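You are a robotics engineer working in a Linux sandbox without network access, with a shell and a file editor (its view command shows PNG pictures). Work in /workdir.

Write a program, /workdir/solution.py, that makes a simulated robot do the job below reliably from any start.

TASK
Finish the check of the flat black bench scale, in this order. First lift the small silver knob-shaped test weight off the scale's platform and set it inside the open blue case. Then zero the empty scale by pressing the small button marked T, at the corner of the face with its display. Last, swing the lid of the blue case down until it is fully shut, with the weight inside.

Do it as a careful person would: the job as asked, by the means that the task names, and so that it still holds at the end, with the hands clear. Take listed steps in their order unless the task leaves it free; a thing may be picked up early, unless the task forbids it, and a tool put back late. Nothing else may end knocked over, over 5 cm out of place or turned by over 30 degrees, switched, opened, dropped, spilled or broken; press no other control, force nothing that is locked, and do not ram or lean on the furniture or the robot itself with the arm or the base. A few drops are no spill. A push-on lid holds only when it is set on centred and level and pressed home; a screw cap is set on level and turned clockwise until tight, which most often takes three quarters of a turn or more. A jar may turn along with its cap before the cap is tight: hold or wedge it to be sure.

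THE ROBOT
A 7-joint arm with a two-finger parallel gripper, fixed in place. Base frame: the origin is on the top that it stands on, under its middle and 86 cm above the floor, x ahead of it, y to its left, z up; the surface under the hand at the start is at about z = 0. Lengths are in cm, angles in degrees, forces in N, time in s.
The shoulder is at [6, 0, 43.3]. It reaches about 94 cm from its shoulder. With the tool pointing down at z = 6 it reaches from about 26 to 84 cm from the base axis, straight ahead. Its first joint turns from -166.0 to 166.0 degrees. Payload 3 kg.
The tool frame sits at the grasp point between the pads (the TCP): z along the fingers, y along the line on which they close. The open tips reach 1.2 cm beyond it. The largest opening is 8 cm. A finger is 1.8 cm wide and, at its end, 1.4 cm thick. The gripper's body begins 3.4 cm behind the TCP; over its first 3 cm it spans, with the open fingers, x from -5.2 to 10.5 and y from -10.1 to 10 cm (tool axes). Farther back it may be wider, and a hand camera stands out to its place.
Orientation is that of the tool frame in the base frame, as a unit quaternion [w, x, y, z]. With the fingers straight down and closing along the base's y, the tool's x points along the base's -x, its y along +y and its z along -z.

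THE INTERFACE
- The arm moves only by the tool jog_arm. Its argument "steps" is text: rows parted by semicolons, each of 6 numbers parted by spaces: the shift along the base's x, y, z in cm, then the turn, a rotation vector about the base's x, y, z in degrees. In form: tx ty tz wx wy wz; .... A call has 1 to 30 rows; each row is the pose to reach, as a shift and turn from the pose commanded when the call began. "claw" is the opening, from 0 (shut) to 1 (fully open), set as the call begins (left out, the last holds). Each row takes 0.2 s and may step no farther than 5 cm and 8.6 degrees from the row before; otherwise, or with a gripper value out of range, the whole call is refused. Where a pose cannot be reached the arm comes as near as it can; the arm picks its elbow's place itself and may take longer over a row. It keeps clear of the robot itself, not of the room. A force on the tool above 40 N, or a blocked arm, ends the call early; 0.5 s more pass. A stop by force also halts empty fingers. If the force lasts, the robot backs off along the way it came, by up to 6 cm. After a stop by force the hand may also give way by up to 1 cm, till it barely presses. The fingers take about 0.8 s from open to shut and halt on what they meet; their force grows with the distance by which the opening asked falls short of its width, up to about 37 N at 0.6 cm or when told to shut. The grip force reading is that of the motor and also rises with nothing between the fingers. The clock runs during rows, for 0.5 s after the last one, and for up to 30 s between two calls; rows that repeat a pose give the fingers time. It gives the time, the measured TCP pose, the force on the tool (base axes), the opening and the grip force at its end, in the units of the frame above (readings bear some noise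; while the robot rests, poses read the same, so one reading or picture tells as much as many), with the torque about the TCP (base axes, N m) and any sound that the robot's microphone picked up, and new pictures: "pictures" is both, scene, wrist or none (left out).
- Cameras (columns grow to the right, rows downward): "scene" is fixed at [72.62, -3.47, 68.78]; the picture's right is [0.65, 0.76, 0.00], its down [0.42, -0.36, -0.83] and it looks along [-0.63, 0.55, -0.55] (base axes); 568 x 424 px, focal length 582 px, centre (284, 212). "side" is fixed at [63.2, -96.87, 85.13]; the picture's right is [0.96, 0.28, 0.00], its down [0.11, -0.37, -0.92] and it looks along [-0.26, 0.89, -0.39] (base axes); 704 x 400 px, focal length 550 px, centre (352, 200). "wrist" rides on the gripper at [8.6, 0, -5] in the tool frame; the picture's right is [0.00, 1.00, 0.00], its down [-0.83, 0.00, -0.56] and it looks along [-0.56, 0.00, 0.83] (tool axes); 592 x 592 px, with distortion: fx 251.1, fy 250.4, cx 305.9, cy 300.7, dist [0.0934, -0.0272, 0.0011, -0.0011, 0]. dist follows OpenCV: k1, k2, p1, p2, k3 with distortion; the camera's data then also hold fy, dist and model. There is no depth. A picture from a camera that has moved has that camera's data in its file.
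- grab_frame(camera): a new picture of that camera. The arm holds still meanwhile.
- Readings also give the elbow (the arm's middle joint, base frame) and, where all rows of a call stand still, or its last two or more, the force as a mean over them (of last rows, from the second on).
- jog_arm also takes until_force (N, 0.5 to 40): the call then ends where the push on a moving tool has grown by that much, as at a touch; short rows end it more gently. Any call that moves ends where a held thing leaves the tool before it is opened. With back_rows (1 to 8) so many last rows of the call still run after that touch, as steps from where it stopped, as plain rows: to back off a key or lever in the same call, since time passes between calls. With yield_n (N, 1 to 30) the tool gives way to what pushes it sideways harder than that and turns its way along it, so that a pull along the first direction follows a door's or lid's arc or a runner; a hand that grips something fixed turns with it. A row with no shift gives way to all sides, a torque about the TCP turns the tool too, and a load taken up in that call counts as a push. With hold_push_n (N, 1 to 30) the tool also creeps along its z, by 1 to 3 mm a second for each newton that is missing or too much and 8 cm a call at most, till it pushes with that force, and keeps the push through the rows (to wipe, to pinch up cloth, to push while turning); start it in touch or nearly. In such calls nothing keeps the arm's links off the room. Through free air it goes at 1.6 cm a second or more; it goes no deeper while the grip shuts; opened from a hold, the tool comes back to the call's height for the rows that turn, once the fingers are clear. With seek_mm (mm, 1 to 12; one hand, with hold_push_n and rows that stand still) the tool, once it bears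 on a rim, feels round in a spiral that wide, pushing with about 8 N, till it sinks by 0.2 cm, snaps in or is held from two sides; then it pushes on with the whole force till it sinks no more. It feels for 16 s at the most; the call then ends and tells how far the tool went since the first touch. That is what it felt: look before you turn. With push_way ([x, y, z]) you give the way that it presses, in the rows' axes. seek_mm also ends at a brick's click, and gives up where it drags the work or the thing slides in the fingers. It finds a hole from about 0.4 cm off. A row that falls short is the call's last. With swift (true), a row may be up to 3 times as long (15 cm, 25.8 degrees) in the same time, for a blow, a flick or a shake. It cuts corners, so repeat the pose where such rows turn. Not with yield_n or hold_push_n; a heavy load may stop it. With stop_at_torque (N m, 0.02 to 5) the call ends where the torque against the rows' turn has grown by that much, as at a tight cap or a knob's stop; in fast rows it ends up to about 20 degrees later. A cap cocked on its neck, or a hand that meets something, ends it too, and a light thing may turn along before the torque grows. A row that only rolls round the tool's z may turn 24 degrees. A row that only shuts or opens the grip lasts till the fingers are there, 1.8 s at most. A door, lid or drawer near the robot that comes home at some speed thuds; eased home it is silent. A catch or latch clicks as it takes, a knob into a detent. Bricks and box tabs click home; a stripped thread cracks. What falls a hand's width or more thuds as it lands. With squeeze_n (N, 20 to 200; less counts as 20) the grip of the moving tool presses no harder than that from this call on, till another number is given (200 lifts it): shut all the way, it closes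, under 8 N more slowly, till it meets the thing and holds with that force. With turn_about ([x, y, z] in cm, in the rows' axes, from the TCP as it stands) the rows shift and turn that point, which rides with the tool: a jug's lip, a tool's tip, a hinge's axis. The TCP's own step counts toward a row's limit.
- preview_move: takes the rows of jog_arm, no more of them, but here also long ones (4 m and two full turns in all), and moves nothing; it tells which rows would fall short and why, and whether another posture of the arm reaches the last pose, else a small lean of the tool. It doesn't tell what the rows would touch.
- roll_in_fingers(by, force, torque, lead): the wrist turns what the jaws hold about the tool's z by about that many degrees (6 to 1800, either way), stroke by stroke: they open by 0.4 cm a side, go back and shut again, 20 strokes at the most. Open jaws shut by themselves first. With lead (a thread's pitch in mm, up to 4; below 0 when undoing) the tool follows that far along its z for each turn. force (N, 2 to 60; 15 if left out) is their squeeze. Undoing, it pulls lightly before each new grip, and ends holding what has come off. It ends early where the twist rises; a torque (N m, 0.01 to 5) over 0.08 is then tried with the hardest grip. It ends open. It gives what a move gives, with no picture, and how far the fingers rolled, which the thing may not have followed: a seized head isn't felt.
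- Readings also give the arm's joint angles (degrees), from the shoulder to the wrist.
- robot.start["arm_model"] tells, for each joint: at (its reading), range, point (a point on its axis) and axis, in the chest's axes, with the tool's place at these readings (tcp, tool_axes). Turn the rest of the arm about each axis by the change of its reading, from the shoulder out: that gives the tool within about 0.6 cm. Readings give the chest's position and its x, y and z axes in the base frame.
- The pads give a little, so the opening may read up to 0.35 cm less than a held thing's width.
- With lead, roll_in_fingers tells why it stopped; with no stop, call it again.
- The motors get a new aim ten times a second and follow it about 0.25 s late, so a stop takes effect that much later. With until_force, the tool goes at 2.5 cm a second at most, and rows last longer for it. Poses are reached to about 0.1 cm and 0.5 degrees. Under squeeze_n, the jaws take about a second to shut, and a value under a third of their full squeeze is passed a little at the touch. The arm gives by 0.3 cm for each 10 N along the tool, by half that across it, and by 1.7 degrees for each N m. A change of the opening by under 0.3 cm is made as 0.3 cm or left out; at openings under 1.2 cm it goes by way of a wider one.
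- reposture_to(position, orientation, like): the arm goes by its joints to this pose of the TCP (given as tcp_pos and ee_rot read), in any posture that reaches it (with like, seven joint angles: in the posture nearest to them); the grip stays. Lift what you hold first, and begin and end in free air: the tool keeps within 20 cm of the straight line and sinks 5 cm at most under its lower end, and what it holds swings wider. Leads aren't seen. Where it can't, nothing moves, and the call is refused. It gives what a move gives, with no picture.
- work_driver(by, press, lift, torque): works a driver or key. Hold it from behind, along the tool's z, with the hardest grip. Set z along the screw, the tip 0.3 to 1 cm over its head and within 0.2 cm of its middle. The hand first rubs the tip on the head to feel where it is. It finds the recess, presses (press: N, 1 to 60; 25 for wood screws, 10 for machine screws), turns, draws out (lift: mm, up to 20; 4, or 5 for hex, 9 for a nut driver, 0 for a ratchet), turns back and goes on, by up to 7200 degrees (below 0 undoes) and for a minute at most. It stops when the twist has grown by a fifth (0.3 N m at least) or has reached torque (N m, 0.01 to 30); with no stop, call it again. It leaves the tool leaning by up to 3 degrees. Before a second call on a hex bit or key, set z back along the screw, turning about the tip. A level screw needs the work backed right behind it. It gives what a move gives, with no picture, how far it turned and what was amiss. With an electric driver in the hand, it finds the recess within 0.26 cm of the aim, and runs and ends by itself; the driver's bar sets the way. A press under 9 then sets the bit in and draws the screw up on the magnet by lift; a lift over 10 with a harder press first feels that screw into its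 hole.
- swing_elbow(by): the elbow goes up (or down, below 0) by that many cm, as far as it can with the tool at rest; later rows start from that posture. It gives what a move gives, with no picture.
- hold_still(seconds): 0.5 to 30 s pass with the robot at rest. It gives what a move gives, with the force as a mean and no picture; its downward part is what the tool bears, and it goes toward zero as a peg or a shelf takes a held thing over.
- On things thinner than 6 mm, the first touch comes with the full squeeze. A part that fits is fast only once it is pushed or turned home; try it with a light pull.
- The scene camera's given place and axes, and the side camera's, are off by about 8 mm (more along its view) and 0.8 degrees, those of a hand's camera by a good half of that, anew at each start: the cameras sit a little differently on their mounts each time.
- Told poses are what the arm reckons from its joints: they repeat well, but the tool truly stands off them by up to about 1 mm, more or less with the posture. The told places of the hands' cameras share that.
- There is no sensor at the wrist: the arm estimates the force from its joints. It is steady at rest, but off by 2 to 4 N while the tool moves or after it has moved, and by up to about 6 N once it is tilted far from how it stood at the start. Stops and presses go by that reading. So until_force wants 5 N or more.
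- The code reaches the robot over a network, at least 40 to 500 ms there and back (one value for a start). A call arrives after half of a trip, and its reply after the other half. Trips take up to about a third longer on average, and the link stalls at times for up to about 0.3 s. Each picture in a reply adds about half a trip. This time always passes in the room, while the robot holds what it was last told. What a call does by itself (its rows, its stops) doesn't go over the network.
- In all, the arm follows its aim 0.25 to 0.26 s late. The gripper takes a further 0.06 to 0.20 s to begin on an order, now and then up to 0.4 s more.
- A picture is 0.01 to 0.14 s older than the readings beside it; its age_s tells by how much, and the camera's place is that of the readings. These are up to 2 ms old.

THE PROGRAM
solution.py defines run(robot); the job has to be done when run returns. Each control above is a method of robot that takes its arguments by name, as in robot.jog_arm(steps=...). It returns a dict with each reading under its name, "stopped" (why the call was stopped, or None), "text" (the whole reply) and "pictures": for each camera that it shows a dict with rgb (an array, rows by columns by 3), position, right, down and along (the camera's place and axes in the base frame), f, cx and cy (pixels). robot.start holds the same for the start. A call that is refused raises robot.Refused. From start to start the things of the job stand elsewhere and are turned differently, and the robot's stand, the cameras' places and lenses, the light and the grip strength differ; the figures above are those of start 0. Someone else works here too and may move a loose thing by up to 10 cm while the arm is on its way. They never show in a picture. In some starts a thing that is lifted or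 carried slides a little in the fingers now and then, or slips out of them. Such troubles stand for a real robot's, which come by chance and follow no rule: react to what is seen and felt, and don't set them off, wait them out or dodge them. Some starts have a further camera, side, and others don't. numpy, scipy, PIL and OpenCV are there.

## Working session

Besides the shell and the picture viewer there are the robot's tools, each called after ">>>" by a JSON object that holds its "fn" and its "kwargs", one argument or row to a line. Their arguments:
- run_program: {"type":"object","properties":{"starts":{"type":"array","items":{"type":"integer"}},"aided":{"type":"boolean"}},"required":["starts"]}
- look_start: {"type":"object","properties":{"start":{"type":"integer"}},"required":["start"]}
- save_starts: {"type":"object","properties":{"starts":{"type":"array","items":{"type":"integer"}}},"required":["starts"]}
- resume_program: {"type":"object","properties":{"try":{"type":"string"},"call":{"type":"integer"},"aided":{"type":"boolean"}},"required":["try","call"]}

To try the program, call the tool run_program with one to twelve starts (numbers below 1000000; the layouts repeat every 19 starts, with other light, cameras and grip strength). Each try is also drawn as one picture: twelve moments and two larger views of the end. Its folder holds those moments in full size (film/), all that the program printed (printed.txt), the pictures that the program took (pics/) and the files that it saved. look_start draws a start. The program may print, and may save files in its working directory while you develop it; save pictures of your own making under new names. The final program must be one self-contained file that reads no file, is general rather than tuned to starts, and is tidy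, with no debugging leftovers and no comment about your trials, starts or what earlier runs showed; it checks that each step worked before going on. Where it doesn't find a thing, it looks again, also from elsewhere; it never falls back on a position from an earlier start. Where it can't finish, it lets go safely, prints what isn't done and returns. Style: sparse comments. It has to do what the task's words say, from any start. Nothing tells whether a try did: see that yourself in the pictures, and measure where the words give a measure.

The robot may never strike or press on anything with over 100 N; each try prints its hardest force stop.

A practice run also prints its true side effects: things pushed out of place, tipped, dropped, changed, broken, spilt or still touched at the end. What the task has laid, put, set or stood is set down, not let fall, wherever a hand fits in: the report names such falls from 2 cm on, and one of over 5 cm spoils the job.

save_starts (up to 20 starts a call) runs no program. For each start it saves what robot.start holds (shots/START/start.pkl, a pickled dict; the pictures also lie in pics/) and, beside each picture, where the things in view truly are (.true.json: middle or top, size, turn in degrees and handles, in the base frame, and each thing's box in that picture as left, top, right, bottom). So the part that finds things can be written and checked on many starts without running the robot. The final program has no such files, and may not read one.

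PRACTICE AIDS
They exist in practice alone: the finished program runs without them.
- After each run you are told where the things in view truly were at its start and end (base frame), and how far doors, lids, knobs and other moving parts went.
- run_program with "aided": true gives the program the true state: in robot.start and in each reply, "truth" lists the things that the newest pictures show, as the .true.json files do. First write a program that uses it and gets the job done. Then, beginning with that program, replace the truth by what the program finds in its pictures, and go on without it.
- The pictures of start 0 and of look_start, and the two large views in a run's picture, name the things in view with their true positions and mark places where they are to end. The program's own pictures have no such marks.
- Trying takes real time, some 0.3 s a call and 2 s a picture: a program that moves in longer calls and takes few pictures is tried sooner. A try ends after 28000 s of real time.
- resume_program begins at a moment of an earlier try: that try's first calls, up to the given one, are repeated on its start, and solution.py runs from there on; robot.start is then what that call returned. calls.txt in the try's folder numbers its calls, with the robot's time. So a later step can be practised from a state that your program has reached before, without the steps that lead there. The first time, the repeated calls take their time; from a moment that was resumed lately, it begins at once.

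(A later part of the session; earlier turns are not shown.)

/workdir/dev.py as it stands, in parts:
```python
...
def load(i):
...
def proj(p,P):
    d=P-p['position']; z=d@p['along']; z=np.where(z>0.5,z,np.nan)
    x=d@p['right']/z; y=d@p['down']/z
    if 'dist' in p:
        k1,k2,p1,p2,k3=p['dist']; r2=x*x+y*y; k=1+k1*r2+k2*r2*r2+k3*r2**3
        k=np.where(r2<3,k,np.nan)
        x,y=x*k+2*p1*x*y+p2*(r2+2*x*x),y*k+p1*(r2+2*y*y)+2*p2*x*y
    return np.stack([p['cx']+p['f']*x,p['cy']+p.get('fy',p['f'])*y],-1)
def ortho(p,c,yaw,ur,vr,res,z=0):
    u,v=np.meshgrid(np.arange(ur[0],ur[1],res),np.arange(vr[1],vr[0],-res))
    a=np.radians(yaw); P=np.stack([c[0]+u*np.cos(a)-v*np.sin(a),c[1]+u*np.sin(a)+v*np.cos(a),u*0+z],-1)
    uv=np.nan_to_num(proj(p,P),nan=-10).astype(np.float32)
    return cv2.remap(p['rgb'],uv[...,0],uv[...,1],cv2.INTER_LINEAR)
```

```bash
cd /workdir; for s in 1 7 12; do head -12 runs/004_start$s/printed.txt | cut -c1-330; echo; done
```

```text
     [21.2, 96.3, 123.1, 145.3, -65.1, 113.4, -190.1] [33.28, 18.01, 44.3]
[20.3 45.1 36. ] 0 0 | [3.48, 37.64, 39.75] [1.0, -0.4, -1.6] 7.99 None lid 105.0 [36.2, 57.6, 4.5] {'out of reach, approached as far as the arm can': 'row 5 (row 5: joint 2, 7 at its end (1 is at the shoulder); short by 1.9 cm and 0.0 degrees)'}
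     [5.0, 98.7, 118.9, 143.9, -70.7, 113.8, -208.9] [37.1, 10.02, 42.51]
     [5.1, 98.7, 119.0, 143.9, -70.8, 113.8, -208.8] [37.1, 10.02, 42.51]
     [5.1, 98.7, 119.0, 143.9, -70.8, 113.8, -208.8] [37.1, 10.02, 42.51]
[20.3 45.1 30. ] 72.40757543781841 0 | [3.45, 37.64, 39.76] [1.0, -0.5, -1.4] 7.99 None lid 105.0 [36.2, 57.6, 4.5] {'out of reach, approached as far as the arm can': 'row 1 (row 1: joint 2, 7 at its end (1 is at the shoulder); short by 0.5 cm and 6.0 degrees)'}
     [5.1, 98.7, 119.0, 143.9, -70.8, 113.8, -208.8] [37.1, 10.02, 42.51]
[20.3 45.1 30. ] 162.40757543781842 0 | [3.27, 37.58, 39.74] [0.9, -0.8, 0.3] 7.99 None lid 105.0 [36.2, 57.6, 4.5] {'out of reach, approached as far as the arm can': 'row 1 (row 1: joint 2, 7 at its end (1 is at the shoulder); short by 0.1 cm and 7.0 degrees)'}
     [5.4, 98.3, 118.9, 143.9, -70.6, 113.9, -208.9] [37.0, 10.21, 42.69]
[20.3 45.1 30. ] 72.40757543781841 0 | [3.26, 37.61, 39.71] [0.9, -0.3, -0.4] 7.99 None lid 105.0 [36.2, 57.6, 4.5] {}
     [-8.2, 74.2, 116.9, 146.0, -58.6, 90.9, -128.2] [36.08, 3.1, 55.52]
[20.3 45.1 30. ] -17.59242456218159 0 | [3.23, 37.63, 39.75] [1.6, -0.4, -1.6] 7.99 None lid 105.0 [36.2, 57.6, 4.5] {}

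     [18.4, -55.3, 49.4, 164.1, 42.9, 66.2, 31.4] [-17.68, -1.31, 65.72]
[42.8 21.9 36. ] 0 0 | [42.86, 21.9, 35.98] [-1.3, 0.8, 1.0] 8.01 None lid 105.0 [64.8, 22.2, 4.5] {}
     [-17.2, -21.7, 47.6, 145.6, 20.4, 51.3, 15.0] [1.59, 7.71, 74.7]
     [-8.0, -19.0, 38.6, 146.1, 15.3, 49.9, 19.0] [2.61, 5.7, 75.3]
     [11.5, -15.8, 19.3, 146.4, 6.8, 48.7, 25.4] [4.3, 2.39, 75.8]
[42.8 21.9 30. ] 30.723067535847072 0 | [42.88, 21.92, 30.08] [-1.7, 1.0, 1.1] 8.01 None lid 105.0 [64.8, 22.2, 4.5] {}
     [14.2, -8.4, 16.9, 149.6, 3.6, 38.4, -2.7] [8.49, 3.1, 75.72]
[42.8 21.9 30. ] 120.72306753584706 0 | [42.85, 21.97, 30.03] [-0.6, -0.1, 0.5] 8.01 None lid 105.0 [64.8, 22.2, 4.5] {}
     [21.7, -8.0, 9.2, 149.6, 2.0, 38.2, -91.5] [8.91, 2.59, 75.7]
[42.8 21.9 30. ] 30.723067535847072 0 | [42.86, 21.94, 30.01] [-0.7, -0.8, -0.6] 8.01 None lid 105.0 [64.8, 22.2, 4.5] {}
     [14.5, -8.3, 16.6, 149.7, 3.5, 38.1, -2.4] [8.58, 3.1, 75.7]
[42.8 21.9 30. ] -59.27693246415293 0 | [42.87, 21.9, 29.98] [-0.3, -1.1, 0.2] 8.01 None lid 105.0 [64.8, 22.2, 4.5] {}

     [51.9, -20.1, 50.0, 149.6, 21.6, 45.7, 84.7] [-2.6, -0.68, 74.8]
[23.8 50.4 36. ] 0 0 | [23.86, 50.44, 36.0] [-1.9, 2.0, -1.5] 8.01 None lid 105.0 [33.5, 59.6, 4.5] {}
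     [32.5, 3.4, 38.2, 126.3, -2.6, 51.2, 72.3] [10.32, 8.8, 74.49]
     [32.6, 3.3, 38.3, 126.4, -2.6, 51.0, 72.4] [10.19, 8.82, 74.48]
     [32.6, 3.3, 38.3, 126.4, -2.6, 51.0, 72.4] [10.19, 8.82, 74.48]
[23.8 50.4 30. ] 70.56590594421303 0 | [23.79, 50.41, 30.03] [-1.5, 1.1, 0.7] 8.01 None lid 105.0 [33.5, 59.6, 4.5] {}
     [29.2, 10.8, 41.6, 129.2, -10.4, 43.1, 7.2] [13.79, 10.61, 73.19]
[23.8 50.4 30. ] 160.56590594421303 0 | [23.81, 50.45, 30.05] [-1.0, 1.4, 0.3] 8.01 None lid 105.0 [33.5, 59.6, 4.5] {}
     [18.1, 13.6, 52.9, 128.8, -15.9, 44.2, -79.1] [15.61, 10.1, 72.91]
[23.8 50.4 30. ] 70.56590594421303 0 | [23.85, 50.4, 29.99] [-0.5, 1.8, -0.6] 8.01 None lid 105.0 [33.5, 59.6, 4.5] {}
     [30.1, 10.6, 40.6, 129.3, -10.2, 42.8, 7.5] [13.7, 10.7, 73.19]
[23.8 50.4 30. ] -19.43409405578697 0 | [23.78, 50.41, 30.05] [-2.7, 2.5, -0.7] 8.01 None lid 105.0 [33.5, 59.6, 4.5] {}
```

```bash
mkdir -p /workdir/src; cd /workdir; cat > kin0.py <<'E'
import numpy as np
from scipy.spatial.transform import Rotation as Rot
def frame(o,z,y):
    z=np.array(z,float); z/=np.linalg.norm(z); x=np.cross(y,z); x/=np.linalg.norm(x)
    T=np.eye(4); T[:3,:3]=np.c_[x,np.cross(z,x),z]; T[:3,3]=o; return T
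class Arm:
    def __init__(s,st):
        m=st['arm_model']; C=np.array(st['chest axes']).T; c=np.array(st['chest position'])
        s.p=np.array(m['point'])@C.T+c; a=np.array(m['axis'])@C.T; s.a=a=a/np.linalg.norm(a,axis=1)[:,None]; s.q0=np.array(m['at'])
        t=np.array(m['tool_axes'])@C.T; p=s.p
        s.F=[frame(p[0],a[0],a[1]),frame(p[1],a[1],-a[2]),frame(p[2],a[2],a[3]),frame(p[3],-a[3],a[4]),frame(p[4],a[4],a[5]),frame(p[5],-a[5],-a[6]),frame(C@m['tcp']+c,t[2],t[1])]
    def fk(s,q):
        T=np.eye(4); out=[]
        for i in range(7):
            E=np.eye(4); E[:3,:3]=Rot.from_rotvec(s.a[i]*np.radians(q[i]-s.q0[i])).as_matrix(); E[:3,3]=s.p[i]-E[:3,:3]@s.p[i]
            T=T@E; out.append(T@s.F[i])
        return out
SP={1:[(0,0,3,6),(0,0,8,5.5),(0,-12,0,6),(0,-17,0,6)],2:[(0,0,-6,6),(0,0,-10,6),(8.25,6,0,5.5),(8.25,2,0,5.5)],
3:[(0,0,2,5.5),(0,0,6,5.5),(-8.25,9.5,0,6),(-8.25,6,0,5.5)],4:[(0,3,0,5.5),(0,8.2,0,5.3),(0,0,-22,6),(0,5.2,-18,5),(0,8,-13,4),(0,9,-7,4)],
5:[(0,0,1,5.2),(8.8,3.5,0,4.8),(8.8,0,0,4.8),(8.8,-1.5,0,4.8),(4.4,0,0,5)],6:[(0,0,-13,4.6),(0,-6,-12,2.8)]}
E
python3 - <<'E'
from dev import *; from kin0 import *
import itertools
def box(im,p,T,lo,hi,S,col):
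    c=np.array(list(itertools.product(*zip(lo,hi)))); uv=proj(p,c@T[:3,:3].T+T[:3,3])*S
    for i in range(8):
        for b in(1,2,4):
            if not i&b: cv2.line(im,tuple(np.int32(uv[i])),tuple(np.int32(uv[i|b])),col,1,cv2.LINE_AA)
ims=[]
for i,cam in [(15,'side'),(13,'side'),(10,'scene'),(14,'scene'),(3,'scene'),(7,'scene')]:
    s,_=load(i); A=Arm(s); F=A.fk(s['joint angles']); p=s['pictures'][cam]; S=3
    im=cv2.resize(p['rgb'][:,:,::-1],None,fx=S,fy=S,interpolation=cv2.INTER_CUBIC); im=cv2.convertScaleAbs(im,alpha=1.3)
    for k,L in SP.items():
        for x in L:
            P=F[k][:3,:3]@x[:3]+F[k][:3,3]; uv=proj(p,P)*S; r=x[3]*p['f']/((P-p['position'])@p['along'])*S
            if k>=4: cv2.circle(im,tuple(np.int32(uv)),int(r),(0,255,0),1,cv2.LINE_AA)
    T=F[6]
    box(im,p,T,(-3.1,-10.2,-10),(3.1,10.2,-3.4),S,(0,255,255)); box(im,p,T,(-5.2,-1.5,-7.5),(-3,1.5,-3.4),S,(0,0,255)); box(im,p,T,(6.8,-1.5,-8),(10.5,1.5,-4),S,(0,0,255))
    box(im,p,T,(-.9,4,-3.4),(.9,5.4,1.2),S,(255,0,255));box(im,p,T,(-.9,-5.4,-3.4),(.9,-4,1.2),S,(255,0,255))
    box(im,p,np.eye(4),(-17,-17,6),(17,17,10),S,(255,255,0))
    c=np.int32(proj(p,T[:3,3]+[0,0,10])*S); im=np.pad(im,((400,400),(400,400),(0,0))); ims.append(im[c[1]+400-330:c[1]+400+270,c[0]+400-300:c[0]+400+300])
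cv2.imwrite('v/o.png',np.vstack([np.hstack(ims[k:k+3]) for k in (0,3)]))
log=pickle.load(open('runs/003_start2/log.pkl','rb')); s,_=load(2); A=Arm(s)
for n,d in ((2,(.7071,.7071,0)),(6,(-.7071,.7071,0))):
    F=A.fk(log[n]['joint angles']); print(F[6][:3,3],log[n]['tcp_pos'])
    print({k:round(max((F[k][:3,:3]@x[:3]+F[k][:3,3]-[15.4,33.1,0])@d+x[3] for x in L),1) for k,L in SP.items()})
E
```

```text
[43.99158272 54.76066944 29.95334272] [44.04, 54.69, 29.98]
{1: np.float64(-16.3), 2: np.float64(-3.3), 3: np.float64(9.8), 4: np.float64(32.0), 5: np.float64(40.3), 6: np.float64(40.1)}
[10.42234068 59.28326617 29.96431955] [10.44, 59.26, 29.95]
{1: np.float64(-5.0), 2: np.float64(4.2), 3: np.float64(8.4), 4: np.float64(27.7), 5: np.float64(26.8), 6: np.float64(26.6)}
```

View /workdir/v/o.png

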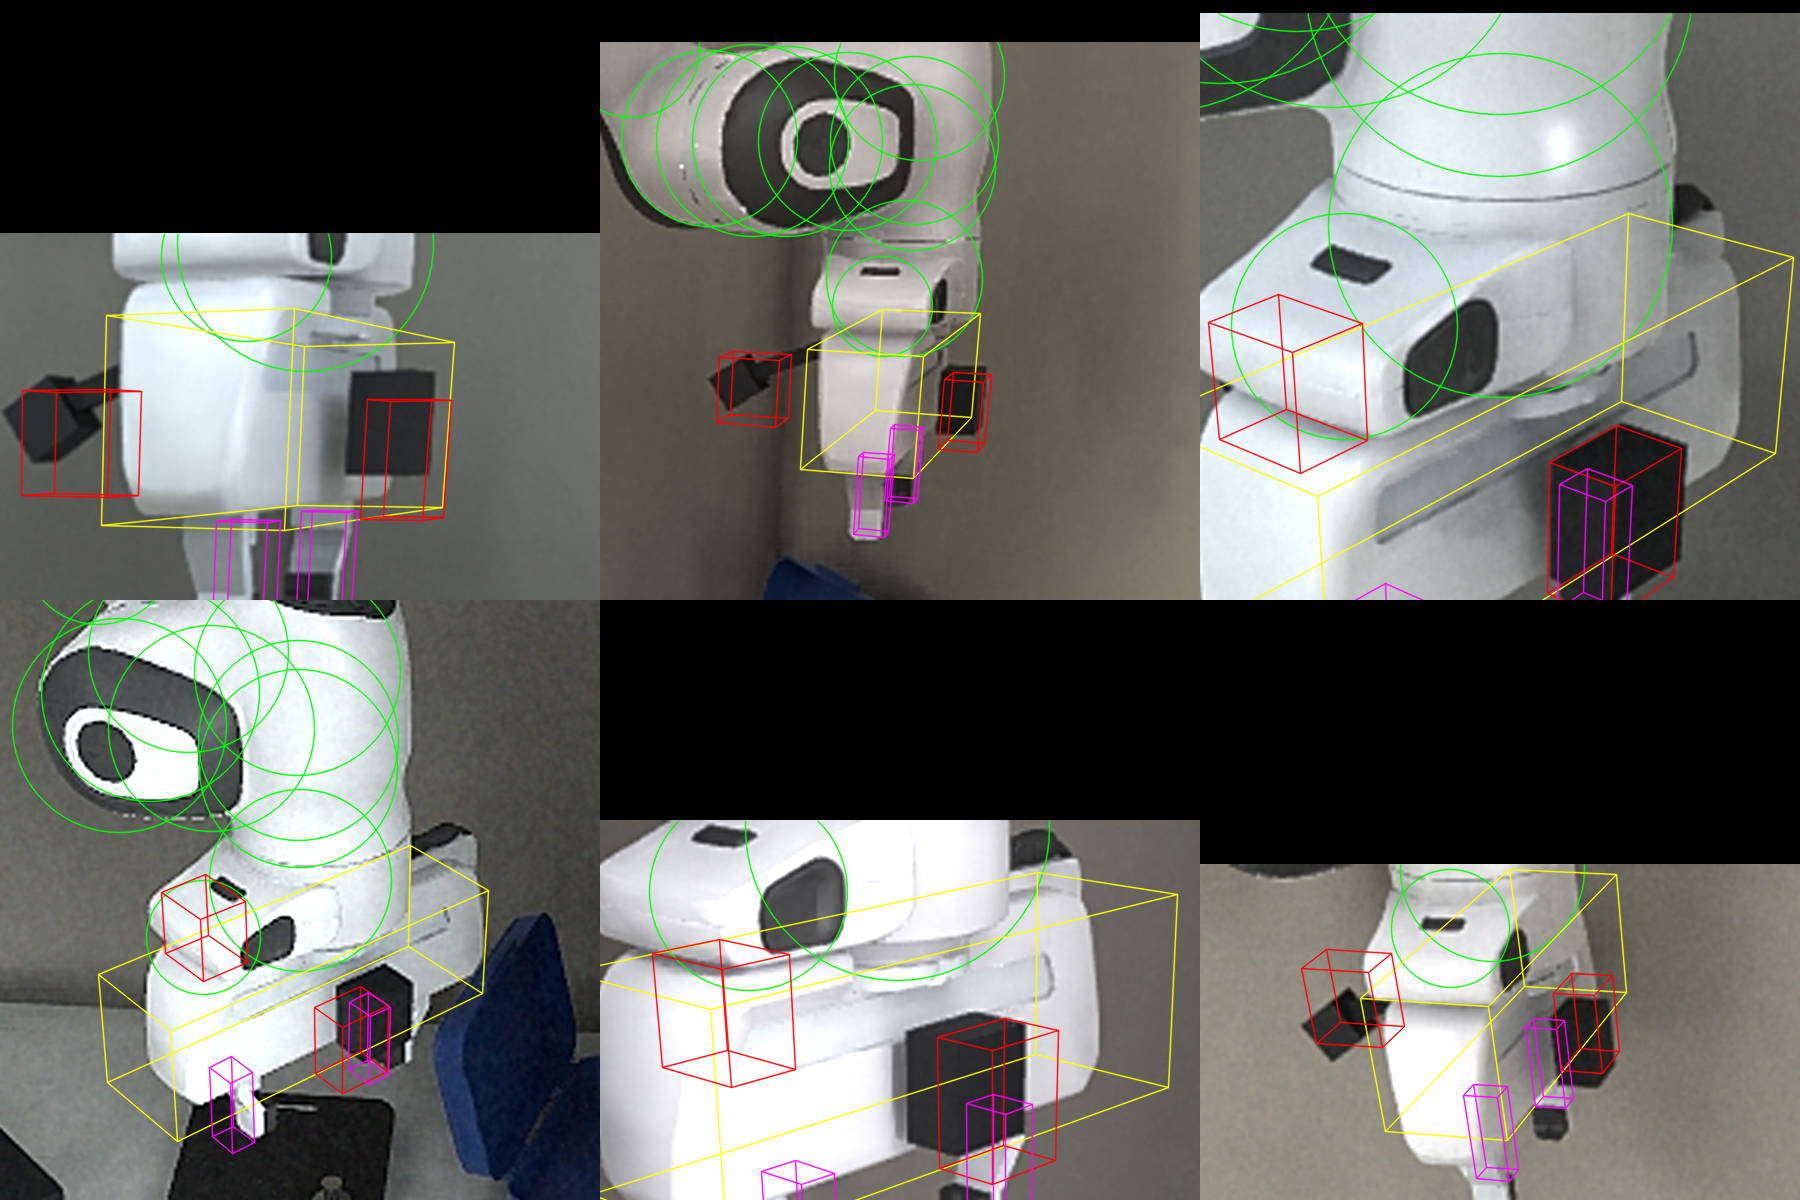

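```bash
cd /workdir; python3 - <<'E'
from dev import *
L=pickle.load(open('runs/002_start2/log.pkl','rb')); s,T=load(2)
a=ortho(L[3]['pictures']['wrist'],T['tint scale']['centre'],45,(-11,11),(-13,13),.03,1.8)
b=ortho(L[2]['pictures']['wrist'],T['tint scale']['centre'],45,(-11,11),(-13,13),.03,1.8)
o=cv2.convertScaleAbs(np.hstack([a,b])[:,:,::-1],alpha=1.5)
k=cv2.resize(L[5]['pictures']['wrist']['rgb'][340:500,220:380,::-1],None,fx=3,fy=3,interpolation=cv2.INTER_CUBIC)
l=cv2.resize(L[3]['pictures']['wrist']['rgb'][360:592,180:480,::-1],None,fx=2.07,fy=2.07,interpolation=cv2.INTER_CUBIC)[:480]
L3=pickle.load(open('runs/003_start2/log.pkl','rb'))
m=cv2.resize(L3[-1]['pictures']['scene']['rgb'][270:400,370:550,::-1],None,fx=2,fy=2,interpolation=cv2.INTER_CUBIC)
row=np.zeros((480,o.shape[1],3),np.uint8); row[:,:480]=k; row[:l.shape[0],480:480+l.shape[1]]=l; row[:260,1104:1464]=m
cv2.imwrite('v/o.png',np.vstack([o,cv2.convertScaleAbs(row,alpha=1.7)]))
E
```

```text
(no output)
```

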